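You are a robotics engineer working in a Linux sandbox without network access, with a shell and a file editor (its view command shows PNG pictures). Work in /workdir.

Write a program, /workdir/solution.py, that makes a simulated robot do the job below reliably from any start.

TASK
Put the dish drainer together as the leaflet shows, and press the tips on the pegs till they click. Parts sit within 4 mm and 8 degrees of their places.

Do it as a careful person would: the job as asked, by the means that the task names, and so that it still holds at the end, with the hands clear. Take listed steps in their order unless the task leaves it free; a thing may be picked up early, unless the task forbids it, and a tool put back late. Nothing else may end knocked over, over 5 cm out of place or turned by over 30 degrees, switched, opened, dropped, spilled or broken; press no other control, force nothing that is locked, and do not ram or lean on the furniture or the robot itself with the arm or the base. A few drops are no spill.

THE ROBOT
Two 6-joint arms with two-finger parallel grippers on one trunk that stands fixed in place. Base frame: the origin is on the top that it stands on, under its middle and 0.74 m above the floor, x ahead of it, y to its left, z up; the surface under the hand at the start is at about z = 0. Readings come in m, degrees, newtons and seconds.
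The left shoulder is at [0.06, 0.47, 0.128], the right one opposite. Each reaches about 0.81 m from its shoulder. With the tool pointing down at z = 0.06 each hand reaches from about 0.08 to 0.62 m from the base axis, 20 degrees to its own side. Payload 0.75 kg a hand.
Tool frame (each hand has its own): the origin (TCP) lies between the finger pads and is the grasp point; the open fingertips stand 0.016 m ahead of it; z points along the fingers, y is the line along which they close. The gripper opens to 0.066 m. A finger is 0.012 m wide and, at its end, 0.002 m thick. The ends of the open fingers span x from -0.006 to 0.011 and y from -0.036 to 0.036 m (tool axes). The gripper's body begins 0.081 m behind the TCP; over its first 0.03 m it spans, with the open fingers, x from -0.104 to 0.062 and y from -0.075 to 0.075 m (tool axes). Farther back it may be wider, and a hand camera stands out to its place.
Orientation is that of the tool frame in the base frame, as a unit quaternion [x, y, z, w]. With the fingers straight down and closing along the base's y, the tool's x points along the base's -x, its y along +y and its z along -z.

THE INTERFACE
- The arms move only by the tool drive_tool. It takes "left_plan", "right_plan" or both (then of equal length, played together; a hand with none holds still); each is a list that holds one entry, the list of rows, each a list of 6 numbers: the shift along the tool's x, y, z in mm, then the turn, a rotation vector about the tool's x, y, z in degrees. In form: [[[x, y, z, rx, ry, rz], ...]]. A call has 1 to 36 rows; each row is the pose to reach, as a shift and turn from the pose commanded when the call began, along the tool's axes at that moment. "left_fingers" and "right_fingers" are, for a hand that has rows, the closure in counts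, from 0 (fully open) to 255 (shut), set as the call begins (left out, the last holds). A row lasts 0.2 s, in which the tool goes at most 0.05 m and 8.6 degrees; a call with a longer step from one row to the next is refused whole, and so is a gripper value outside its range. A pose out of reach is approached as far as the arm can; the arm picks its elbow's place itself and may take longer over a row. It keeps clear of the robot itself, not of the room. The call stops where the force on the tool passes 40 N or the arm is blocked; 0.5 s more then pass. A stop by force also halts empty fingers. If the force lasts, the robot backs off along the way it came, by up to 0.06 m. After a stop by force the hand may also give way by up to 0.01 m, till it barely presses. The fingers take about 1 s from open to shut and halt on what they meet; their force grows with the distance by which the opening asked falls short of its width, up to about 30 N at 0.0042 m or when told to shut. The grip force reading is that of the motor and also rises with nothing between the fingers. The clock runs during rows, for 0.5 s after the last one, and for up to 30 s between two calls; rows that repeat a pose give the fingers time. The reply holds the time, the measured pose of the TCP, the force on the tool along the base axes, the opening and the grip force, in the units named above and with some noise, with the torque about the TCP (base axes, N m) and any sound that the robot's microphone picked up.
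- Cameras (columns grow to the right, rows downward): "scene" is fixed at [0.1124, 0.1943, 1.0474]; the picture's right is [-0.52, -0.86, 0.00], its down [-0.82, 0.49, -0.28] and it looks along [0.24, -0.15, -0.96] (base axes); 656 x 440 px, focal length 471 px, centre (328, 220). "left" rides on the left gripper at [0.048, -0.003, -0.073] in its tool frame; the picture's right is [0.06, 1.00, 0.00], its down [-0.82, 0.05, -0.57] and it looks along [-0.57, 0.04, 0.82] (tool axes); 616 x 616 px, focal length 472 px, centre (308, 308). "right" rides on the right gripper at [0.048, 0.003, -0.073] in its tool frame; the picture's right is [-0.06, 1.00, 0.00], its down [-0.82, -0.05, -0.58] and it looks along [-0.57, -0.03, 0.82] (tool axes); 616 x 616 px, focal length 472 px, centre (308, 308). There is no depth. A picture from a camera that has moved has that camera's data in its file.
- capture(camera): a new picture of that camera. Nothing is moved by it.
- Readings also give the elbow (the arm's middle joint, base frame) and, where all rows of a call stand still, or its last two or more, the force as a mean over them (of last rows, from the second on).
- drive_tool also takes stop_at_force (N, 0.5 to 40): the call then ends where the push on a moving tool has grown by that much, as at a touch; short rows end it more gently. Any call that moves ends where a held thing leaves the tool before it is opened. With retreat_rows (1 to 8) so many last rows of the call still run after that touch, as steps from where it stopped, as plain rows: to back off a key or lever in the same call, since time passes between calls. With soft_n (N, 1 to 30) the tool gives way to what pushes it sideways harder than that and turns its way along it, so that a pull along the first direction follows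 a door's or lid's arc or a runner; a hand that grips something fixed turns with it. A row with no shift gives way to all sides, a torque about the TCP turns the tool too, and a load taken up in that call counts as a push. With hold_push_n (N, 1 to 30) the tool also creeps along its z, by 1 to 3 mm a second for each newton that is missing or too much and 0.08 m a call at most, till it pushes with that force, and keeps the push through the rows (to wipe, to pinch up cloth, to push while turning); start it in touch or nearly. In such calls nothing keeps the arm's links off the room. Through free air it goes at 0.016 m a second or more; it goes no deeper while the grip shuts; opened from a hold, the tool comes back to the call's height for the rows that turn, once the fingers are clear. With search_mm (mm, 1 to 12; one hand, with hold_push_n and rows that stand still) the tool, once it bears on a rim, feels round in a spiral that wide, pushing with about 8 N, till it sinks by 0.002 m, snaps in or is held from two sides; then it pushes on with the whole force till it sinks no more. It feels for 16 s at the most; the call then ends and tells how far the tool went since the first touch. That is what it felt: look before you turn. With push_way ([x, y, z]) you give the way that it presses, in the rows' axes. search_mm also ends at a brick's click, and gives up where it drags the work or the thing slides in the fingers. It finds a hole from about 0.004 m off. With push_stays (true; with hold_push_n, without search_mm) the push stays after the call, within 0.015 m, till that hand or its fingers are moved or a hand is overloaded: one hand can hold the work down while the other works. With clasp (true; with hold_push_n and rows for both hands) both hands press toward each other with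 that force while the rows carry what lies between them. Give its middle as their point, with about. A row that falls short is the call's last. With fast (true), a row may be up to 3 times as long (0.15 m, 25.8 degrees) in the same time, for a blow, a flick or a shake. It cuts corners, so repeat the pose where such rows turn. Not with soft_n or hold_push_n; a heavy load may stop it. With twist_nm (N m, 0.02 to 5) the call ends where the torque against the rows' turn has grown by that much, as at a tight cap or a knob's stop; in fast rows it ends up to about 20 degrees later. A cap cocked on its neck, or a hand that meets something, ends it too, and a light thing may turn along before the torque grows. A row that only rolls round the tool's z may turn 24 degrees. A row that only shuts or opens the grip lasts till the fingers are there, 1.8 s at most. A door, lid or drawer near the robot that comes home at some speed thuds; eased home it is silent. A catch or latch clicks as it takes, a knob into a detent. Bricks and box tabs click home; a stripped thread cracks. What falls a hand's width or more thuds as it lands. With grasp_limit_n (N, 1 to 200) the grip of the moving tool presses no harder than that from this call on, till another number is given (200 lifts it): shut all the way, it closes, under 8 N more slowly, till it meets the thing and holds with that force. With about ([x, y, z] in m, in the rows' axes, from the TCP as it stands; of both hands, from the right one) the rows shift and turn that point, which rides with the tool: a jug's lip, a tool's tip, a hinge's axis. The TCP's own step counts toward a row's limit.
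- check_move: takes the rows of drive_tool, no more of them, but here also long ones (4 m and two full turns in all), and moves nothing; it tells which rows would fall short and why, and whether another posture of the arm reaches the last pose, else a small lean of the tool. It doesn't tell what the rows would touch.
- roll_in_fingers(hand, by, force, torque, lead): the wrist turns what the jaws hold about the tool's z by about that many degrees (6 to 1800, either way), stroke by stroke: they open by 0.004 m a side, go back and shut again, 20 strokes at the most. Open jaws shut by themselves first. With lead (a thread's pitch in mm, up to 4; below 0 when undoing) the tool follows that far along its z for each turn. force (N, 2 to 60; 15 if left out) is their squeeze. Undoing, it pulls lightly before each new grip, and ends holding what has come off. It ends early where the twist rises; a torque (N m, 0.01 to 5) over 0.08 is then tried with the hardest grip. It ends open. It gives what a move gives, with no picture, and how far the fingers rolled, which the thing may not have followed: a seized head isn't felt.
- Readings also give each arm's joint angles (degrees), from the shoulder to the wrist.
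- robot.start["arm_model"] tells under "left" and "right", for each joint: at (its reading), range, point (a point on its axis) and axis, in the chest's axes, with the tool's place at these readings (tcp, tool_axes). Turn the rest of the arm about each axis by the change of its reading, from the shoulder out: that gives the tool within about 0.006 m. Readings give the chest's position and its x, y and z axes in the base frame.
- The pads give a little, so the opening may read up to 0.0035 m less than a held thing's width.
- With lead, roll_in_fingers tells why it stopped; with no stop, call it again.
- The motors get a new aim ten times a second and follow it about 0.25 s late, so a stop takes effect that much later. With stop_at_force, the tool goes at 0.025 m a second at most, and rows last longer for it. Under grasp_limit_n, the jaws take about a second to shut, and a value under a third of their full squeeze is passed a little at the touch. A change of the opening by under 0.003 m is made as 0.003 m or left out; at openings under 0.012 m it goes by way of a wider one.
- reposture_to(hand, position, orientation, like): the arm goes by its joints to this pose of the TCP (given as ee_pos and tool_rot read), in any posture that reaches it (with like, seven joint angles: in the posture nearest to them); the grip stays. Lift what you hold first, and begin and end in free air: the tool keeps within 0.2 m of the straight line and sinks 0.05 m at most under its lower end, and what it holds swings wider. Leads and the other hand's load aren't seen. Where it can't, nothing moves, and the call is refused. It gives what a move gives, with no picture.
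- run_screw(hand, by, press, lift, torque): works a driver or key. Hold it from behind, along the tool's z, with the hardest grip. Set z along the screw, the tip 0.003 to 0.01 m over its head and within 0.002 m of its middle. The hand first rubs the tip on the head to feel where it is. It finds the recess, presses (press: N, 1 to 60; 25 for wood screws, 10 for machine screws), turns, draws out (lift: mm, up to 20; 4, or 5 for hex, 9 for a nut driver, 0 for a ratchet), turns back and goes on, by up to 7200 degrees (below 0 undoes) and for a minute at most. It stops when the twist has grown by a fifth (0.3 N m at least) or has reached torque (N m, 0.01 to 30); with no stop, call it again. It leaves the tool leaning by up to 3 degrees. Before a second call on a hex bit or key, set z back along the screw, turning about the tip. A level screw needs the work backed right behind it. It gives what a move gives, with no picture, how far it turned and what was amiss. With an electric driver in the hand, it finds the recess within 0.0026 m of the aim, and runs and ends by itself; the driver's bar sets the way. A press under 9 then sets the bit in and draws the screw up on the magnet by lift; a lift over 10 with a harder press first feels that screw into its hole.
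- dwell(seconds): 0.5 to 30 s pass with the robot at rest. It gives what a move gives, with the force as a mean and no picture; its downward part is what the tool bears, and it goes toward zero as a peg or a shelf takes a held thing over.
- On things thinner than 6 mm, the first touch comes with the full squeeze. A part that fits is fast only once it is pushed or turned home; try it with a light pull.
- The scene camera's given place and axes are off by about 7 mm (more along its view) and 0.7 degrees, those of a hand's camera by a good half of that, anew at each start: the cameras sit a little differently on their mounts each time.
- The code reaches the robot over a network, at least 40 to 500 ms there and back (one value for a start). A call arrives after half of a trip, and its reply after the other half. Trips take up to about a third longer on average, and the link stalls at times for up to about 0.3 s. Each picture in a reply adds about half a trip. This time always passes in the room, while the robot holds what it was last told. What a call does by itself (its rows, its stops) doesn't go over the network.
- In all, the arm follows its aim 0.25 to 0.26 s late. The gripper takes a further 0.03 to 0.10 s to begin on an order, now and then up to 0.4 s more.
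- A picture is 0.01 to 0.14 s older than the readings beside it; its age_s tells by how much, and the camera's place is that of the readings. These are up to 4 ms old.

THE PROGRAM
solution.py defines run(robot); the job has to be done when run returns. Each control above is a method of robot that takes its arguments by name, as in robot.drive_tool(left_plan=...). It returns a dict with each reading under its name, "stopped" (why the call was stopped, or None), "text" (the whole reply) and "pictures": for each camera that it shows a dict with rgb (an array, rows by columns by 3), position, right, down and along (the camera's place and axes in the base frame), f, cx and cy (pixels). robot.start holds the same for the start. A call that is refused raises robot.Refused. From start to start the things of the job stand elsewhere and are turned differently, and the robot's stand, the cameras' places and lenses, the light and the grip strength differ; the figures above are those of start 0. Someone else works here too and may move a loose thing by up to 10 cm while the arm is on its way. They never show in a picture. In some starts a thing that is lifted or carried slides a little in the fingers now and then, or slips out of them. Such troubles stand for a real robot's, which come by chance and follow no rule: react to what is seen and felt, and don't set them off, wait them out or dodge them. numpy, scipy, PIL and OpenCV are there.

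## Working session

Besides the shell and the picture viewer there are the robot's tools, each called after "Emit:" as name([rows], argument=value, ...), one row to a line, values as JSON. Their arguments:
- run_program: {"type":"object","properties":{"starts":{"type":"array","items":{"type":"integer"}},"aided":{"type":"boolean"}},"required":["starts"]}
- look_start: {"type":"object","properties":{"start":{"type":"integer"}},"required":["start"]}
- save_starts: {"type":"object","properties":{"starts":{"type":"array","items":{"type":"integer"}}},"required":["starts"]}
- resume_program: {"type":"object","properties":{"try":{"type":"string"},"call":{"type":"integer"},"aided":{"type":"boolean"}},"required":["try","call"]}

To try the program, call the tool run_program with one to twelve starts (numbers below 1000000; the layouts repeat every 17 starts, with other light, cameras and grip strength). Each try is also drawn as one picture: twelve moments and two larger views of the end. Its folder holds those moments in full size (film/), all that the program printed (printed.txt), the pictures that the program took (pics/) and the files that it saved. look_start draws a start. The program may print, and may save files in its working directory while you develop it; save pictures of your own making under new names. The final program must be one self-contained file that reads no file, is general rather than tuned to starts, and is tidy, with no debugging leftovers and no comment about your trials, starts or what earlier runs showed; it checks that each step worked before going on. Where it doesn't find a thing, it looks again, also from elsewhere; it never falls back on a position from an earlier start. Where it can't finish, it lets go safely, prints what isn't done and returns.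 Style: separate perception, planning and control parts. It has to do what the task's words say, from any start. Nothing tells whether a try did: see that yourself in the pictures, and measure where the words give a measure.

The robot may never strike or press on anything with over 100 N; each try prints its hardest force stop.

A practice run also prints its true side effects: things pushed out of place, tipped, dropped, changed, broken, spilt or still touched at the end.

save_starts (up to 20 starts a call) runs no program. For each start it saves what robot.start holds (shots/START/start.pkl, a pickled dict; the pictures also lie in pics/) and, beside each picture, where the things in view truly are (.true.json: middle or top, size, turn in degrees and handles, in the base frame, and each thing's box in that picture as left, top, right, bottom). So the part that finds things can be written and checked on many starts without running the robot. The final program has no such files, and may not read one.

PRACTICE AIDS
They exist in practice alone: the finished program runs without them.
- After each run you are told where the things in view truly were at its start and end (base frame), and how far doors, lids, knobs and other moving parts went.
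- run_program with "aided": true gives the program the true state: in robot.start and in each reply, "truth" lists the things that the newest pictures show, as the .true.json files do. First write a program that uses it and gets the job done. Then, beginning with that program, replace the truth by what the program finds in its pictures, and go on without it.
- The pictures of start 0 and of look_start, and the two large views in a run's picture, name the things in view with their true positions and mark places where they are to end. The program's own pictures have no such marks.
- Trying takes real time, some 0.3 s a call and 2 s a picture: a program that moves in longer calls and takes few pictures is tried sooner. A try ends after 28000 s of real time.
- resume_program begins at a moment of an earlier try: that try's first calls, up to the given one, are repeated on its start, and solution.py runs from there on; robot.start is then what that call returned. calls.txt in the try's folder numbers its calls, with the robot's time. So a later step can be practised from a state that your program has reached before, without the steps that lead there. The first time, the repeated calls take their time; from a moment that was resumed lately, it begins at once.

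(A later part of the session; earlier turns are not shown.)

```bash
cd /workdir && cat src/g_planner.py src/h_grasps.py
```

```text
# ======================================================================================
# Planning 1: room for the arm, routes through free air and places to look from.
# ======================================================================================

PALM_BALLS, FOREARM_BALLS, ELBOW_BALLS = PALM.balls(), FOREARM.balls(), Prism((-90, -42, -32), (30, 42, 72)).balls()
JOINT_REACH = np.array([0.55, 0.55, 0.5, 0.3, 0.3, 0.11])  # metres that the hand goes for each radian, at most
FREE_AIR = 0.025
SIGHT = 0.55  # how far a hand's camera makes out the small parts
ROUTE_MARGINS = ((FREE_AIR, 0.15), (0.02, 0.05), (0.012, 0.02))  # the gap to keep, and how fast it grows from a way's ends
PARKING = np.radians([(waist, *fold, 0) for fold in ((-100, 85, 0, 90), (-133, 120, 0, 62)) for waist in (0, -15, 25, 50)])
UNSEEN = {'leaflet': UNSEEN_LEAFLET, **dict.fromkeys(('base', 'hoop holder', 'peg holder', 'cup'), UNSEEN_PARTS)}


def hand_body(gap):
    y = gap / 2 / MM
    return Body(Prism((-8, -y - 10, -10), (16, y + 10, 16)), Prism((-21, -y - 29, -74), (29, y + 29, -10)))


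def stride(a, b):
    return np.linalg.norm((b - a) * JOINT_REACH, axis=-1)


class Planner:
    """mishaps: the postures in which the part under way has met with a setback."""

    def __init__(self, world, side):
        self.world, self.side, self.linkage = world, side, world.linkages[side]
        self.random, self.mishaps = np.random.default_rng(SIDES.index(side)), []

    def room(self, q):
        return self.linkage.room(q - self.world.belief.offsets[self.side])

    def obstacles(self, without=None):
        """Bodies with their poses: the room, where lost things may stand, and the things that no hand holds."""
        world = self.world
        unseen = {UNSEEN[world.kinds[name]] for name in world.lost if world.kinds[name] in UNSEEN}
        return [(body, np.eye(4)) for body in (BEYOND_TABLE, *unseen)] + [
            (BODIES[world.kinds[name]], world.pose(name)) for name in world.standing(without)]

    def other_arm_at(self, q):
        world, side = self.world, other(self.side)
        return world.arm_bodies(side, q) + [(hand_body(world.gaps[side]), world.linkages[side].tool(q))]

    def other_arm(self):
        """The other arm with its hand and load, as it stands and in the postures that it has claimed."""
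        world, side = self.world, other(self.side)
        bodies, load = [], world.load(side)
        for q in [world.belief.joints(side), *world.claims[side]]:
            bodies += self.other_arm_at(q)
            if load:
                bodies.append((BODIES[world.kinds[load]], world.linkages[side].tool(q) @ world.belief.local[load]))
        return bodies

    def load_balls(self):
        name = self.world.load(self.side)
        if name is None:
            return np.zeros((0, 4))
        body = BODIES[self.world.kinds[name]]
        return moved(self.world.belief.local[name], Prism(body.low / MM, body.high / MM).balls(0.005))

    def clearance(self, q, obstacles, gap=None, load=np.zeros((0, 4)), robot=()):
        """The least gap between this arm and anything else, for each row of joint angles.

        The robot's own parts count as nearer than they are, since it keeps its distance from itself."""
        frames = self.linkage.frames(q)
        tool = frames[-1] @ Linkage.FLANGE
        fingers = finger_balls(self.world.gaps[self.side] if gap is None else gap)
        bulk = moved(tool, np.vstack([PALM_BALLS, fingers[::9], load]))
        balls = np.concatenate([moved(tool, np.vstack([fingers, PALM_BALLS + [0, 0, 0, 0.004], load])),
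                                moved(frames[2], FOREARM_BALLS), moved(frames[1], ELBOW_BALLS)], 1)
        least = (balls[..., 2] - balls[..., 3]).min(1)
        for body, T in obstacles:
            least = np.minimum(least, body.gaps(moved(inverse(T), balls)).min(1))
        for body, T in robot:
            least = np.minimum(least, body.gaps(moved(inverse(T), balls), 0.09).min(1) - 0.02)
        for body, T in self.world.fixed_bodies():
            least = np.minimum(least, body.gaps(moved(inverse(T), bulk), 0.09).min(1) - 0.02)
        least = np.minimum(least, UPPER_ARM.gaps(moved(np.linalg.inv(frames[1]), bulk), 0.11).min(1) - 0.04)
        far_from_wrist = np.linalg.norm(bulk[0, :, :3] - frames[2][0, :3, 3], axis=1) > 0.095
        folded = FOREARM.gaps(moved(np.linalg.inv(frames[2]), bulk[:, far_from_wrist])).min(1)
        return np.minimum(least, np.where(folded < 0.008, folded - 0.008, 1.0))

    def route(self, goal, heed_other=True):
        """Corners of a way by the joints from where the arm is to the goal, or None."""
        start = self.world.belief.joints(self.side)
        obstacles, load, robot = self.obstacles(), self.load_balls(), self.other_arm() if heed_other else ()
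        ends = self.clearance(np.array([start, goal]), obstacles, None, load, robot)
        if ends[1] < -0.008:
            return None

        def is_free(corners, air, slope):
            legs = [np.linspace(a, b, int(stride(a, b) / 0.014) + 2) for a, b in zip(corners, corners[1:])]
            q = np.vstack(legs)
            gone = np.r_[0, np.cumsum(stride(q[:-1], q[1:]))]
            needed = np.minimum(air, np.minimum(ends[0] + slope * gone, ends[1] + slope * (gone[-1] - gone))) - 0.002
            return self.room(q).min() >= min(0, self.room(q[[0, -1]]).min()) and all(
                (self.clearance(q[k::4], obstacles, None, load, robot) > needed[k::4]).all() for k in range(min(4, len(q))))

        def lifted(q, degrees):
            return q - np.radians([0, degrees, 0, 0, 0, 0])

        def higher(q, height):
            p = self.linkage.solve(raised(self.linkage.tool(q), height))
            return p if self.room(p) > 0 and np.abs(p - q).max() < 1 else lifted(q, np.degrees(height / 0.55))
        heights = (0, 0.04, 0.09, 0.16)
        ways = [[start] + [higher(start, a)] * (a > 0) + [higher(goal, b)] * (b > 0) + [goal]
                for a in heights for b in heights]
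        ways.sort(key=lambda way: sum(map(stride, way, way[1:])))
        for _ in range(90):
            a, b = higher(start, self.random.uniform(0, 0.2)), higher(goal, self.random.uniform(0, 0.2))
            detour = a + (b - a) * self.random.uniform(0, 1, 6) + self.random.normal([0, -0.35, 0.2, 0, 0, 0], 0.3)
            if self.room(detour) > 2:
                ways.append([start, a, detour, b, goal])
        return next((way[1:] for margins in ROUTE_MARGINS for way in ways if is_free(way, *margins)), None)

    def parkings(self):
        """Postures out of the other arm's way."""
        return self.free_postures(PARKING * [1 if self.side == 'left' else -1, 1, 1, 1, 1, 1], len(PARKING), False)

    def parkings_that_show(self, cells, worth):
        """The same, those first that hide the least from the scene camera."""
        back = inverse(self.world.pose('scene camera'))
        Q, postures = apply(back, cells), self.parkings()
        hidden = [np.any([ROBOT_SHAPES[body].hides(back @ T, Q) for body, T in self.world.arm_bodies(self.side, q)], 0)
                  for q in postures]
        travel = stride(self.world.belief.joints(self.side), postures)
        return postures[np.argsort(hidden @ worth / worth.sum() + 0.03 * travel)]

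    def cameras(self, q):
        return self.linkage.tool(q) @ self.world.belief.local[f'{self.side} camera']

    def view_postures(self, target, distances, elevations, count=2500):
        """Joint angles from which the camera has a point in the clear upper part of its picture, the nearest first."""
        azimuth, roll = self.random.uniform(-np.pi, np.pi, (2, count))
        elevation = np.radians(self.random.uniform(*elevations, count))
        aim = about(2, azimuth) @ about(1, np.pi / 2 + elevation) @ about(2, roll)
        aim[:, :3, 3] = target - aim[:, :3, 2] * self.random.uniform(*distances, (count, 1))
        pitch = -9 if self.world.gaps[self.side] > 0.05 else -21
        tool = aim @ spin('x', pitch) @ inverse(self.world.belief.local[f'{self.side} camera'])
        q, here = self.linkage.solve(tool), self.world.belief.joints(self.side)
        elsewhere = np.linalg.norm(aim[:, :3, 3] - self.cameras(here)[:3, 3], axis=1) > 0.08
        q = q[elsewhere & (self.room(q) > 5)]
        return q[np.argsort(stride(here, q))]

    def free_postures(self, q, most, heed_other):
        """Of many postures, the first ones that stand in free air."""
        obstacles, robot, free = self.obstacles(), self.other_arm() if heed_other else (), np.zeros((0, 6))
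        for k in range(0, len(q), 80):
            batch = q[k:k + 80]
            free = np.r_[free, batch[self.clearance(batch, obstacles, None, self.load_balls(), robot) > FREE_AIR + 0.005]]
            if len(free) >= most:
                break
        return free[:most]

    def views_over(self, cells, worth, heed_other):
        """Postures for overlooking the table, those first that show the most of what is worth seeing."""
        targets = cells[self.random.choice(len(cells), 1500, p=worth ** 2 / (worth @ worth))]
        q = self.view_postures(targets, (0.26, 0.4), (45, 88), len(targets))
        lens, gains = self.world.lens(self.side), []
        for camera in self.cameras(q):
            Q = apply(inverse(camera), cells)
            gains.append(worth @ (lens.shows(Q) * np.clip((SIGHT - np.linalg.norm(Q, axis=1)) / 0.15, 0, 1)))
        return self.free_postures(q[np.argsort(gains)[::-1]], 4, heed_other)

    def views_of(self, name, doubt, heed_other, distances=(0.17, 0.3), elevations=(25, 75)):
        """Postures for measuring a thing whose pose has this covariance, the most telling first."""
        world, side = self.world, self.side
        shape, T, lens = SHAPES[world.kinds[name]], world.pose(name), world.lens(side)
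        q = self.free_postures(self.view_postures(apply(T, shape.middle), distances, elevations), 60, heed_other)
        here, covers, rated = world.belief.joints(side), world.covers(side, name), []
        for posture in [*q[:8], *q[8::5]]:
            back = inverse(self.cameras(posture))
            lens.up = back[:3, 2]
            edges = Edges(lens, shape, back @ T, [(cover, back @ place) for cover, place in covers], 120)
            if len(edges) >= 8:
                J = edges.linear(back @ T)[2]
                left = np.linalg.inv(np.linalg.inv(doubt) + J.T @ (J * edges.length[:, None]) / EDGE_RUN)
                error = np.sqrt(np.diag(left) @ np.r_[1, 1, 0.3, np.full(3, 0.04 ** 2)])
                rated.append((np.log(error) + 0.5 * stride(here, posture), posture))
        return [posture for _, posture in sorted(rated, key=lambda item: item[0])]


# ======================================================================================
# Planning 2: how to hold a part so that it can be taken where it is and put where it belongs.
# ======================================================================================

FINGERS_DOWN = pose(rotation=np.diag([-1.0, 1.0, -1.0]))
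BACK_OFF = 0.05   # the hand comes in along its fingers from this far
HOVER = 0.016     # a part is carried in and out this far over the rim that it has to clear
EASY_COST, STOPOVER_COST, HANDOVER_COST, MISHAP_COST = 6.0, 2.0, 2.0, 0.7
STOPOVER_AREA = np.array([[0.12, -0.3], [0.54, 0.3]])


class Grasp:
    """A tool pose in a part's frame, and the part's width between the pads. low: the part's top stays free."""

    def __init__(self, tool, width, cost=0.0, low=False):
        self.tool, self.width, self.cost, self.low = tool, width, cost, low
        self.wide, self.ajar = min(FULL_GAP, width + 18 * MM), width + 8 * MM


def pinch(point, width, yaw=0.0, pitch=0.0, roll=0.0, depth=8.0, cost=0.0, low=False):
    """The grasp whose pads meet at a point, depth ahead of the TCP; all in mm and degrees."""
    tool = (pose(np.array(point) * MM) @ spin('z', yaw) @ FINGERS_DOWN @ spin('x', roll) @ spin('y', pitch)
            @ pose((-PAD_X, 0, -depth * MM)))
    return Grasp(tool, width * MM, cost, low)


def hoop_grasps(height):
    leans = np.arange(-50, 51, 12.5)
    return ([pinch((0, 0, height - 3), 6, 90, pitch, roll, 2, cost=(roll / 70) ** 2) for pitch in leans for roll in leans]
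            + [pinch((0, HOOP_HALF_SPAN, z), 6, yaw, pitch, depth=13, cost=1, low=True)
               for z in (12, 28, 44) for yaw in (0, 180) for pitch in (-90, 90)])


PITCHES, FROM_ASIDE = np.arange(-70, 71, 10), (-105, -90, -75, -60, 60, 75, 90, 105)
GRASPS = {
    'tall hoop': hoop_grasps(108), 'low hoop': hoop_grasps(71),
    'peg': [pinch((0, 0, 92), 15, 0, pitch, depth=9) for pitch in PITCHES]
           + [pinch((0, 0, z), 16, 0, pitch, depth=10, cost=1, low=True) for z in (28, 40, 52) for pitch in FROM_ASIDE],
    'tip': [pinch((0, 0, 12), 20, 0, pitch, depth=9) for pitch in PITCHES]
           + [pinch((0, 0, 11), 20, 0, pitch, depth=10, cost=1) for pitch in (-135, -120, -90, 90, 120, 135)],
    'cup': [pinch((0, 0, 74), 52, 90, pitch) for pitch in PITCHES]
           + [pinch((0, 38.5, 80), 3, yaw, pitch, cost=1.5) for pitch in PITCHES for yaw in (0, 180)]
           + [pinch((0, y, 14), 52, 90, pitch, cost=1) for y in (-26, 26) for pitch in (-135, 135)],
    'divider': [pinch((0, 0, 101), 4, 0, pitch) for pitch in PITCHES]
               + [pinch((0, 0, 97), 44.5, 90, pitch, depth=10, cost=1.5) for pitch in PITCHES]
               + [pinch((0, 0, z), 44.5, 90, pitch, depth=depth, cost=depth / 10, low=True)
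                  for z in (25, 38, 50) for pitch in FROM_ASIDE for depth in (8, 14)],
}
SYMMETRIES = {kind: about(2, np.radians(np.arange(0, 360, 15 if kind in ROUND else 180))) for kind in GRASPS}


def present_grasp(world, side):
    return Grasp(inverse(world.belief.local[world.load(side)]), world.gaps[side] + 2 * MM, low=True)


class Seat:
    """A place for a part: its pose on a parent (None: the room) and how deep it goes in. aloft: a hand keeps it there."""

    def __init__(self, parent, local, depth=0.0, aloft=False):
        self.parent, self.local, self.depth, self.aloft = parent, local, depth, aloft

    def pose(self, world):
        return world.pose(self.parent) @ self.local

    def holds(self, world, name):
        shift, degrees = world.misfit(name, self.pose(world))
        return shift < 0.004 and degrees < 7


def present_seat(world, name):
    return Seat(world.belief.parent[name], world.belief.local[name], world.depth(name))


def stations(tool, depth):
    """Poses on the two ways to and from a grasp: straight up with the part, and along the fingers without it."""
    return ([raised(tool, height) for height in np.linspace(0, depth + HOVER, 4)]
            + [tool @ pose((0, 0, -back)) for back in np.linspace(0, BACK_OFF, 4)[1:]])


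class Stance:
    """Rates one hand's poses at one end of a transfer, for each grasp and each turn of the part in itself.

    giver: the other arm's posture, if the part is taken from that hand."""

    def __init__(self, planner, name, grasps, seat, taking=False, giver=None):
        world, kind, T = planner.world, planner.world.kinds[name], seat.pose(planner.world)
        self.planner, self.name, self.grasps, self.seat, self.taking = planner, name, grasps, seat, taking
        self.turns, self.obstacles, self.part = SYMMETRIES[kind], planner.obstacles(without=name), [(BODIES[kind], T)]
        self.robot = [] if giver is None else planner.other_arm_at(giver)
        self.least_gap = -2 * MM if lean_of(T) > 45 and giver is None else MM
        tools = T @ self.turns[None] @ np.array([grasp.tool for grasp in grasps])[:, None]
        self.q, self.rated = planner.linkage.solve(np.stack(stations(tools, seat.depth), 2)), {}
        room, lean = planner.room(self.q).min(2), np.degrees(np.arccos(np.clip(-tools[..., 2, 2], -1, 1)))
        possible = (room > 2) & (np.abs(self.q - self.q[:, :, :1]).max((2, 3)) < 0.9)
        if seat.aloft and not taking:
            possible &= np.array([grasp.low for grasp in grasps])[:, None]
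        cost = ((np.maximum(22 - room, 0) / 12) ** 2 + (lean / 56) ** 2 + HANDOVER_COST * (giver is not None)
                + 0.1 * self.q[:, :, 0, 3] ** 2 + 0.03 * self.q[:, :, 0, 5] ** 2)
        for mishap in planner.mishaps:
            cost += MISHAP_COST * np.exp(-(stride(self.q, mishap).min(2) / 0.06) ** 2)
        if world.load(planner.side) == name:
            cost += 0.5 * stride(world.belief.joints(planner.side), self.q[:, :, 3])
        self.bound = np.where(possible, cost, np.inf)

    def best(self, g):
        """The least cost of a grasp here, with the turn and the posture that give it."""
        if g not in self.rated:
            order = np.argsort(self.bound[g])[:12]
            order = order[:max(1, np.isfinite(self.bound[g, order]).sum())]
            q, gap = self.q[g, order], self.grasps[g].wide if self.taking else self.grasps[g].ajar
            gaps = self.planner.clearance(q.reshape(-1, 6), self.obstacles, gap, robot=self.robot)
            gaps = gaps.reshape(len(order), -1).min(1)
            fits = self.planner.clearance(q[:, 0], self.part, gap) > self.least_gap - MM
            cost = self.bound[g, order] + (np.maximum(0.011 + self.least_gap - gaps, 0) / 0.006) ** 2
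            cost = np.where(fits & (gaps > self.least_gap), cost, np.inf)
            self.rated[g] = cost.min(), self.turns[order[cost.argmin()]], q[cost.argmin(), 0]
        return self.rated[g]

    def at(self, seat, taking=False, giver=None):
        return Stance(self.planner, self.name, self.grasps, seat, taking, giver)


class Hold(Stance):
    """The start of a transfer for a hand that has the part already."""

    def __init__(self, planner, name):
        self.planner, self.name, self.grasps = planner, name, [present_grasp(planner.world, planner.side)]
        self.bound, self.rated = np.zeros((1, 1)), {0: (0.0, np.eye(4), None)}


class Transfer:
    """One hand's way to take a part and bring it to a seat. turned: the part's turn in itself under the grasp."""

    def __init__(self, source, target, g):
        self.side, self.name, self.grasp, self.seat = source.planner.side, source.name, source.grasps[g], target.seat
        (taking, self.turned, _), (putting, _, self.posture) = source.best(g), target.best(g)
        self.cost = self.grasp.cost + taking + putting


def cheapest_transfer(source, target, limit):
    """The best transfer between two stances of one hand; None if none costs less than the limit."""
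    own = np.array([grasp.cost for grasp in source.grasps]) + source.bound.min(1)
    bounds, best = own + target.bound.min(1), None
    for g in np.argsort(bounds):
        if bounds[g] < limit and np.isfinite(source.best(g)[0]) and own[g] + target.best(g)[0] < limit:
            transfer = Transfer(source, target, g)
            if transfer.cost < limit:
                best, limit = transfer, transfer.cost
    return best


def free_spots(planner, name, rests):
    """Seats on the table, with room round them, in random order."""
    world, random = planner.world, planner.random
    for _ in range(400):
        rest = rests[random.integers(len(rests))]
        T = rest.at([(*random.uniform(*STOPOVER_AREA), rest.middle[2])], random.uniform(0, 2 * np.pi, 1))[0]
        if world.room_round(name, T) > 0.03:
            yield Seat(None, T)


def stopovers(planner, name):
    """Places for a new grasp: the cup and the tips are set on the table, other parts are held out."""
    kind, random = planner.world.kinds[name], planner.random
    if kind in ('cup', 'tip'):
        return free_spots(planner, name, RESTS[kind] if lean_of(planner.world.pose(name)) > 45 else RESTS[kind][:1])
    return (Seat(None, pose(random.uniform((0.25, -0.15, 0.2), (0.45, 0.15, 0.28)), turn([*random.normal(0, 0.4, 2), 0]))
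                 @ spin('z', random.uniform(0, 360)), aloft=True) for _ in range(400))


def sources(planners, name):
    """For each hand, its stance for getting hold of a part where that is."""
    world = planners[0].world
    holder = world.holder(name)
    return [Hold(planner, name) if planner.side == holder else
            Stance(planner, name, GRASPS[world.kinds[name]], present_seat(world, name), True,
                   holder and world.belief.joints(holder)) for planner in planners]


def plan_transfer(planners, names, seat):
    """The next transfer for bringing one of the parts to a seat: straight there if that is easy, else to a stopover."""
    best, limit = None, np.inf
    for source in [source for name in names for source in sources(planners, name)]:
        best = cheapest_transfer(source, source.at(seat), limit) or best
        limit = best.cost if best else limit
    if limit < EASY_COST:
        return best
    name, limit = best.name if best else names[0], limit - STOPOVER_COST
    starts = sources(planners, name)
    ends = [Stance(planner, name, GRASPS[planner.world.kinds[name]], seat) for planner in planners]
    for count, stop in enumerate(stopovers(planners[0], name)):
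        for start in starts:
            first = cheapest_transfer(start, start.at(stop), limit)
            for end in ends if first else ():
                if not (stop.aloft and end.planner is start.planner):
                    second = cheapest_transfer(end.at(stop, True, first.posture if stop.aloft else None), end,
                                               limit - first.cost)
                    if second:
                        best, limit = first, first.cost + second.cost
        if limit < count / 8:
            break
    return best


def plan_setting_down(planner):
    """A transfer that rids a hand of its part: back where it came from, else onto the table."""
    world, name = planner.world, planner.world.load(planner.side)
    hold, kind = Hold(planner, name), world.kinds[name]
    parent, local = world.haunts[name][0]
    home = [Seat(parent, local, DEPTHS[parent] * MM)] if parent in ('hoop holder', 'peg holder') else []
    for seat in [*home, *free_spots(planner, name, [Rest(kind), *RESTS[kind]])]:
        transfer = cheapest_transfer(hold, hold.at(seat), 2 * EASY_COST)
        if transfer:
            return transfer
    raise Failed(f'there is no place to set the {name} down')
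```

```bash
cd /workdir && cat src/i_arm.py src/j_scout.py
```

```text
# ======================================================================================
# Control 1: one arm. Postures are true joint angles; offsets, sag and friction are made up for here.
# ======================================================================================

FRICTION = np.radians([0.27, 0.21, 0.46, 0.1, 0.09, 0.29])  # how far each joint trails its aim
LOAD_FRICTION = np.array([0, 0.39, 0, 0, 0, 0])  # and how much farther, as a share of its sag
STIFFNESS = np.array([80.0, 265.0, 270.0, 35.0, 70.0, 15.0])  # N m for each radian
# How far each joint sags under the upper arm, the forearm and the hand when these stand out level.
SAG = np.radians([[0, 0, 0], [0.92, 0.69, 0.2], [0, 0.55, 0], [0, 0, 0.55], [0, 0, 0.41], [0, 0, 0]])
EMPTY_GAP = 1.2 * MM


class Arm:
    """aim: the commanded joint angles. bias: how far they lie from the readings, beyond sag and friction."""

    def __init__(self, robot, world, side):
        self.robot, self.world, self.side = robot, world, side
        self.linkage, self.planner = world.linkages[side], Planner(world, side)
        self.reply, self.bias = robot.start, np.zeros(6)
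        self.lose_aim()

    @property
    def joints(self):
        return self.world.belief.joints(self.side)

    @property
    def tool(self):
        return self.world.pose(self.side)

    @property
    def gap(self):
        return self.world.gaps[self.side]

    @property
    def force(self):
        return np.linalg.norm(self.reply[f'{self.side}_force'])

    def lose_aim(self):
        self.aim, self.aim_is_sure = self.world.belief.angles[self.side].copy(), False

    def call(self, control, **arguments):
        try:
            self.reply = control(**arguments)
        except self.robot.Refused as refusal:
            raise Failed(f'the {self.side} arm refused a move: {refusal}') from None
        self.world.read(self.reply)
        if self.reply['stopped'] or 'out of reach' in self.reply['text']:
            self.lose_aim()
            raise Failed(f'the {self.side} arm stopped: {self.reply["stopped"] or "out of reach"}')

    def restate_aim(self):
        """Rows count from the commanded pose, which no reading gives; this sets it outright."""
        T = self.linkage.tool(self.aim)
        self.call(self.robot.reposture_to, hand=self.side, position=T[:3, 3].tolist(),
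                  orientation=Rotation.from_matrix(T[:3, :3]).as_quat().tolist(),
                  like=list(self.reply[f'{self.side}_joint angles']))
        self.aim_is_sure = True

    def send(self, aims, **options):
        """Takes the command through these joint angles, with rows in between where a step is too long."""
        fine = [self.aim]
        for aim in aims:
            step = step_of(inverse(self.linkage.tool(fine[-1])) @ self.linkage.tool(aim))
            count = int(max(np.linalg.norm(step[:3]) / 0.042, np.linalg.norm(step[3:]) / np.radians(7.2))) + 1
            fine.extend(np.linspace(fine[-1], aim, count + 1)[1:])
        for k in range(1, len(fine), 20):
            back = inverse(self.linkage.tool(self.aim))
            steps = np.array([step_of(back @ T) for T in self.linkage.tool(np.array(fine[k:k + 20]))])
            rows = np.c_[steps[:, :3] / MM, np.degrees(steps[:, 3:])].round(3).tolist()
            self.aim = fine[k:k + 20][-1]
            self.call(self.robot.drive_tool, **{f'{self.side}_plan': [rows]}, **options)

    def sag(self, q):
        frames = self.linkage.frames(q)
        levers = np.cross(UP, [frames[k][:3, 0] for k in (1, 2, 5)])
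        return (SAG * (levers @ self.linkage.jacobian(q)[3:]).T).sum(1)

    def friction(self, q):
        return FRICTION + LOAD_FRICTION * np.abs(self.sag(q))

    def aim_for(self, q):
        return q - self.world.belief.offsets[self.side] - self.sag(q) + self.bias

    def follow(self, path, touching=False):
        """Goes through postures, one for each row. In free air, it learns from where it ends."""
        start, way, aims = self.joints, np.zeros(6), []
        for last, q in zip([start, *path], path):
            way = np.clip(way + (q - last) / np.radians(0.04), -1, 1)
            aims.append(self.aim_for(q) + self.friction(q) * way)
        self.send(aims + aims[-1:])
        MOVES.append((self.side, touching, len(path), start, np.array(path[-1]), self.joints, way, aims[-1] - self.friction(path[-1]) * way - path[-1] + self.world.belief.offsets[self.side], self.world.load(self.side)))  # dev
        if not touching:
            self.bias += (0.25 if self.aim_is_sure else 0.7) * (np.abs(way) == 1) * (path[-1] - self.joints)

    def leg(self, a, b, pace):
        """Rows from one posture to another by the joints, easing in and out."""
        T = self.linkage.tool(np.linspace(a, b, 21))
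        length = np.linalg.norm(np.diff(T[:, :3, 3], axis=0), axis=1).max() * 20
        angle = np.linalg.norm(turn_vector(T[1:, :3, :3] @ T[:-1, :3, :3].transpose(0, 2, 1)), axis=1).max() * 20
        cruise = max(length / 0.036, angle / np.radians(6.6), 1e-6) / pace
        count = int(np.ceil(cruise)) + (2 if cruise > 2 else 0)
        speed = np.minimum(1, np.minimum(np.arange(count) + 1, count - np.arange(count)) / 2)
        return list(a + (b - a) * (np.cumsum(speed) / speed.sum())[:, None])

    def travel(self, corners):
        corners, pace = [self.joints, *corners], 0.8 if self.world.load(self.side) else 1.0
        self.follow([q for a, b in zip(corners, corners[1:]) for q in self.leg(a, b, pace)])
        if not self.aim_is_sure:
            self.aim, self.bias = self.aim_for(corners[-1]) - self.bias, np.zeros(6)
            self.restate_aim()

    def line(self, start, goal, step):
        """Postures along the straight line between two poses of the tool."""
        change = step_of(inverse(start) @ goal)
        count = int(np.ceil(max(np.linalg.norm(change[:3]) / step, np.linalg.norm(change[3:]) / np.radians(3), 1e-6)))
        return list(self.linkage.solve(np.array([start @ motion(change * (k + 1) / count) for k in range(count)])))

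    def slide(self, goal, step=0.01, touching=False):
        self.follow(self.line(self.tool, goal, step), touching)

    def retreat(self, pose_at):
        """Goes along a straight way, given by its poses from 0 to 1, as far as the nearest free air."""
        q = self.linkage.solve(np.array([pose_at(share) for share in np.linspace(0, 1.5, 10)]))
        q = q[:max(1, np.argmin(np.r_[self.planner.room(q) > 0, False]))]
        gaps = self.planner.clearance(q, self.planner.obstacles(), None, self.planner.load_balls())
        best = np.argmax(np.minimum(gaps, 0.014))
        if best:
            self.slide(self.linkage.tool(q[best]), 0.008, touching=True)

    def miss(self, goal, point=(0, 0, 0)):
        return apply(self.tool, point) - apply(goal, point)

    def settle(self, goal, tolerance, point=(0, 0, 0), tries=5, touching=False):
        """Corrects until a point that rides with the tool is where the goal pose has it."""
        for _ in range(tries):
            twist = turn_vector(goal[:3, :3] @ self.tool[:3, :3].T)
            if np.linalg.norm(self.miss(goal, point) * [1, 1, 0.6]) < tolerance and np.linalg.norm(twist) < 0.015:
                return
            change = self.linkage.solve(goal) - self.joints
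            change[np.abs(change) * JOINT_REACH < 0.35 * tolerance] = 0
            self.follow([self.joints + change], touching)

    def push(self, goal, force):
        """Holds the tool at a pose with this force (base axes) on what it touches."""
        q = self.linkage.solve(goal)
        wind, friction = self.linkage.jacobian(q)[:3].T @ force / STIFFNESS, self.friction(q)
        self.send([self.aim_for(q) + wind + friction * np.tanh(wind / friction)] * 2)

    def set_gap(self, gap):
        counts = int(np.clip(round(255 * (1 - gap / FULL_GAP)), 0, 255))
        self.send([self.aim] * 2, **{f'{self.side}_fingers': counts})

    def unclasp(self):
        self.set_gap(self.gap + 10 * MM)

    def back_off(self):
        self.slide(self.tool @ pose((0, 0, -BACK_OFF)))


# ======================================================================================
# Control 2: the two arms together, and looking for things with them.
# ======================================================================================

SURE_SCORE = 0.33
CELLS = grid_over(WORK_AREA, 0.03, 0.025)


class Crew:
    """Moves the arms without getting in each other's way, and takes the pictures."""

    def __init__(self, robot, world):
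        self.robot, self.world = robot, world
        self.arms = {side: Arm(robot, world, side) for side in SIDES}

    def look(self, camera):
        reply = self.robot.capture(camera=camera)
        self.world.listen(reply)
        return self.world.develop(camera, reply['pictures'][camera])

    def feel(self):
        """Waits for all to come to rest, and notes which parts have left the fingers."""
        world, arm = self.world, self.arms['left']
        arm.call(self.robot.dwell, seconds=1.5)
        for side in SIDES:
            if world.load(side) and world.gaps[side] < EMPTY_GAP:
                world.lose(world.load(side))

    def may_shift(self, side):
        return not self.world.claims[side]

    def go(self, side, postures):
        """Moves to the first of the postures that has a free way; the other arm makes room if it must and may."""
        arm = self.arms[side]
        for goal in postures[:4]:
            corners = arm.planner.route(goal)
            if corners is None and self.may_shift(other(side)) and arm.planner.route(goal, False) is not None:
                self.park(other(side))
                corners = arm.planner.route(goal)
            if corners is not None:
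                arm.travel(corners)
                return True
        return False

    def park(self, side, postures=None):
        arm = self.arms[side]
        for goal in arm.planner.parkings() if postures is None else postures:
            corners = arm.planner.route(goal) if stride(arm.joints, goal) > 0.05 else []
            if corners is not None:
                return arm.travel(corners) if corners else None

    def clear_view(self, worth):
        """Moves the arms out of the scene camera's view of the cells that are worth seeing."""
        for side in filter(self.may_shift, SIDES):
            self.park(side, self.arms[side].planner.parkings_that_show(CELLS, worth))

    def claim(self, side, tools):
        """Clears the other arm out of these poses of a tool, and keeps it out."""
        arm = self.arms[side]
        q = arm.linkage.solve(np.array(tools))
        if arm.planner.clearance(q, [], robot=arm.planner.other_arm()).min() < arm.planner.clearance(q, []).min():
            self.park(other(side))
        self.world.claims[side] = list(q)

    def drop_claims(self):
        self.world.claims = {side: [] for side in SIDES}

    def free_sides(self, point):
        """The hands that can be sent to look at a point, the nearer first."""
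        return sorted(filter(self.may_shift, SIDES), key=lambda side: (
            self.world.load(side) is not None, np.linalg.norm(self.world.linkages[side].shoulder - point)))

    def look_from(self, side, choose):
        """A picture from one of the postures that choose(planner, heed_other) gives, or None."""
        arm = self.arms[side]
        if self.world.load(side) is None and arm.gap < FULL_GAP - 3 * MM:
            arm.set_gap(FULL_GAP)
        return self.look(side) if self.go(side, choose(arm.planner, not self.may_shift(other(side)))) else None

    def view(self, side, name, doubt, **ranges):
        """A picture of a thing from a new and telling place, or None."""
        return self.look_from(side, lambda planner, heed_other: planner.views_of(name, doubt, heed_other, **ranges))


class Scout:
    """Finds the things, and finds them again when they have been moved."""

    def __init__(self, crew):
        self.crew, self.world = crew, crew.world

    def survey(self):
        world, crew, everywhere = self.world, self.crew, np.ones(len(CELLS))
        crew.clear_view(everywhere)
        self.find(['base'])
        for side in SIDES:
            self.calibrate(side)
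        crew.clear_view(everywhere)
        world.see(crew.look('scene'), 'base', SURE_SCORE)
        self.find([name for name in world.kinds if name in world.lost])
        self.sort_hoops()
        return True

    def check(self, name):
        """Looks at a thing from near by. True if it is there; None if it can't be got into view."""
        world, scores = self.world, []
        near, sides = 0.2 + 0.6 * SHAPES[world.kinds[name]].reach, self.crew.free_sides(world.pose(name)[:3, 3])
        for side, farther, lowest in [(side, *way) for way in ((0.1, 40), (0.25, 20)) for side in sides]:
            shot = self.crew.view(side, name, spread(5, 3), distances=(near, near + farther), elevations=(lowest, 80))
            if shot is not None:
                if name in world.hinted:
                    look_again(world, shot, name)
                scores.append(world.see_chain(shot, name, SURE_SCORE - 0.06 * len(scores)))
                if scores[-1] or scores.count(0.0) == 2:
                    break
        note('  check', name, scores)  # dev
        return any(scores) or (False if 0.0 in scores else None)

    def confirm(self, name):
        """Whether a thing really is where a picture hinted at it: it has to show from several places."""
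        world, before, found = self.world, self.world.belief.state(), True
        for _ in range(3 if name in world.haunts else 2):
            found = found and self.check(name)
        if found:
            world.lost.remove(name)
        else:
            world.belief.restore(before)
        del world.hinted[name]
        return found

    def calibrate(self, side, views=4):
        """Looks at the base from unlike postures, which shows the joints' offsets and the camera's mount."""
        world, arm, done = self.world, self.crew.arms[side], []
        for _ in range(views):
            q = arm.planner.view_postures(world.pose('base')[:3, 3], (0.25, 0.36), (40, 85))
            q = arm.planner.free_postures(q, 200, heed_other=False)
            novelty = np.min([np.linalg.norm((q - p) * [1, 1, 1, 1, 1, 0.6], axis=1) for p in done]
                             + [np.full(len(q), 1.3)], 0)
            if self.crew.go(side, q[np.argsort(stride(arm.joints, q) - 2 * novelty)]):
                done.append(arm.joints)
                if world.see(self.crew.look(side), 'base', SURE_SCORE) == 0:
                    self.trace('base')

    def sort_hoops(self):
        """Tells the tall hoops from the low ones."""
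        world = self.world
        tallness = dict.fromkeys(world.children('hoop holder'), 0.0)
        for side in self.crew.free_sides(world.pose('hoop holder')[:3, 3])[:1] * 4:
            shot = self.crew.view(side, 'hoop 2', spread(5, 3), distances=(0.26, 0.36), elevations=(30, 60))
            if shot is not None and world.see(shot, 'hoop holder') == 0:
                self.trace('hoop holder')
            elif shot is not None:
                for hoop in tallness:
                    tallness[hoop] += world.tallness(shot, hoop)
                hoops = sorted(tallness, key=tallness.get)
                world.kinds.update(zip(hoops, ['low hoop'] * 2 + ['tall hoop'] * 2))
                note('tallness', tallness)  # dev
                if tallness[hoops[2]] - tallness[hoops[1]] > 0.2:
                    return
        if 'low hoop' not in world.kinds.values():
            raise Failed("the tall hoops couldn't be told from the low ones")

    def find(self, names):
        """Looks for lost things: where a part may have slid back or in, from above, then all over the table."""
        world, ruled_out = self.world, []
        world.hinted.clear()
        places = [world.last_seen[name][:3, 3] for name in names if name in world.last_seen]
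        for name in names:
            for parent, local in world.haunts.get(name, ()):
                places.append((world.pose(parent) @ local)[:3, 3])
                if name in world.lost and parent in world.known():
                    self.try_seat(name, parent, local)
        shots = self.search_shots(places)
        while not world.lost.isdisjoint(names):
            shot = next(shots, None)
            if shot is None:
                raise Failed(f"the {' and the '.join(name for name in names if name in world.lost)} couldn't be found")
            for name in [name for name in names if name in world.lost and spot(world, shot, name, ruled_out)]:
                place = world.middle(name)
                if self.confirm(name) is False:
                    ruled_out.append((world.kinds[name], place))
        note('FOUND', [(name, (world.middle(name) * 1000).round(), round(lean_of(world.pose(name)))) for name in names if name in world.last_seen])  # dev

    def try_seat(self, name, parent, local):
        """Looks whether a lost part sits in this seat."""
        world = self.world
        world.set_down(name, parent, local)
        world.belief.loosen(name, spread((0.5, 0.5, 3), 2 * freedom(world.kinds[name])))
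        world.lost.remove(name)
        if not (self.check(name) and self.check(name)):
            world.lose(name)

    def search_shots(self, places):
        """Pictures that cover more and more of the table, round some places first."""
        crew, world = self.crew, self.world
        worth = sum([1 / (0.15 + np.linalg.norm(CELLS - place, axis=1)) ** 2 for place in places], np.ones(len(CELLS)))
        for count in range(24):
            if count in (0, 1, 8):
                if count:
                    crew.clear_view(worth)
                shot = crew.look('scene')
            else:
                target = CELLS[np.random.default_rng(count).choice(len(CELLS), p=worth ** 2 / (worth @ worth))]
                shot = crew.look_from(crew.free_sides(target)[0],
                                      lambda planner, heed_other: planner.views_over(CELLS, worth, heed_other))
            if shot is not None:
                Q = apply(inverse(world.pose('picture')), CELLS)
                if shot.camera in SIDES:
                    near = np.linalg.norm(Q, axis=1) < SIGHT - 0.07
                    worth[near & shot.shows(Q)] *= 0.5
                    worth[near & in_plain_view(world, shot, CELLS)] *= 0.3
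                else:
                    worth[in_plain_view(world, shot, CELLS)] *= 0.4
                yield shot

    def trace(self, name):
        """Looks for a thing that wasn't seen where it should be, and first for what it should sit in."""
        world = self.world
        for thing in world.chain(name):
            world.belief.loosen(thing, world.slack(thing))
            if thing in world.lost or self.check(thing):
                continue
            if world.belief.parent[thing] not in SIDES:
                world.lose(thing)
                self.find([thing])

    def inspect(self, name, seat):
        """Whether a part that was let go sits in its seat."""
        world = self.world
        seen = [world.see_chain(self.crew.look(side), name) or 0 for side in SIDES]
        note('final', name, seen, '%.1f mm %.1f deg' % tuple(np.array(world.misfit(name, seat.pose(world))) * [1000, 1]))  # dev
        if max(seen) > SURE_SCORE and seat.holds(world, name):
            return True
        world.belief.loosen(name, spread(3, 6 * freedom(world.kinds[name])))
        if not sum(bool(self.check(name)) for _ in range(2)):
            raise Missing(name)
        note('final', name, '%.1f mm %.1f deg' % tuple(np.array(world.misfit(name, seat.pose(world))) * [1000, 1]))  # dev
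        return seat.holds(world, name)

    def absent(self, parts):
        """Those of the fitted parts that can't be seen in their seats."""
        for side in SIDES:
            shot = self.crew.view(side, 'base', spread(5, 3), distances=(0.28, 0.38), elevations=(35, 60))
            if shot is not None and self.world.see(shot, 'base'):
                parts = [name for name in parts if (self.world.see(shot, name) or 0) < SURE_SCORE]
        note('audit: unsure', parts)  # dev
        return [name for name in parts if self.check(name) is False and self.check(name) is False]

    def review(self):
        """Checks from above that all stands where it did, and finds what doesn't."""
        world, shot = self.world, self.crew.look('scene')
        loose = [name for name in world.known() if world.belief.parent[name] is None]
        matches = {name: world.match(shot, name, flat_spread(2, 1)) for name in loose}
        if world.lost:
            self.find([name for name in world.kinds if name in world.lost])
        for name, match in matches.items():
            if match.share > 0.6 and match.score < 0.25:
                self.trace(name)
```

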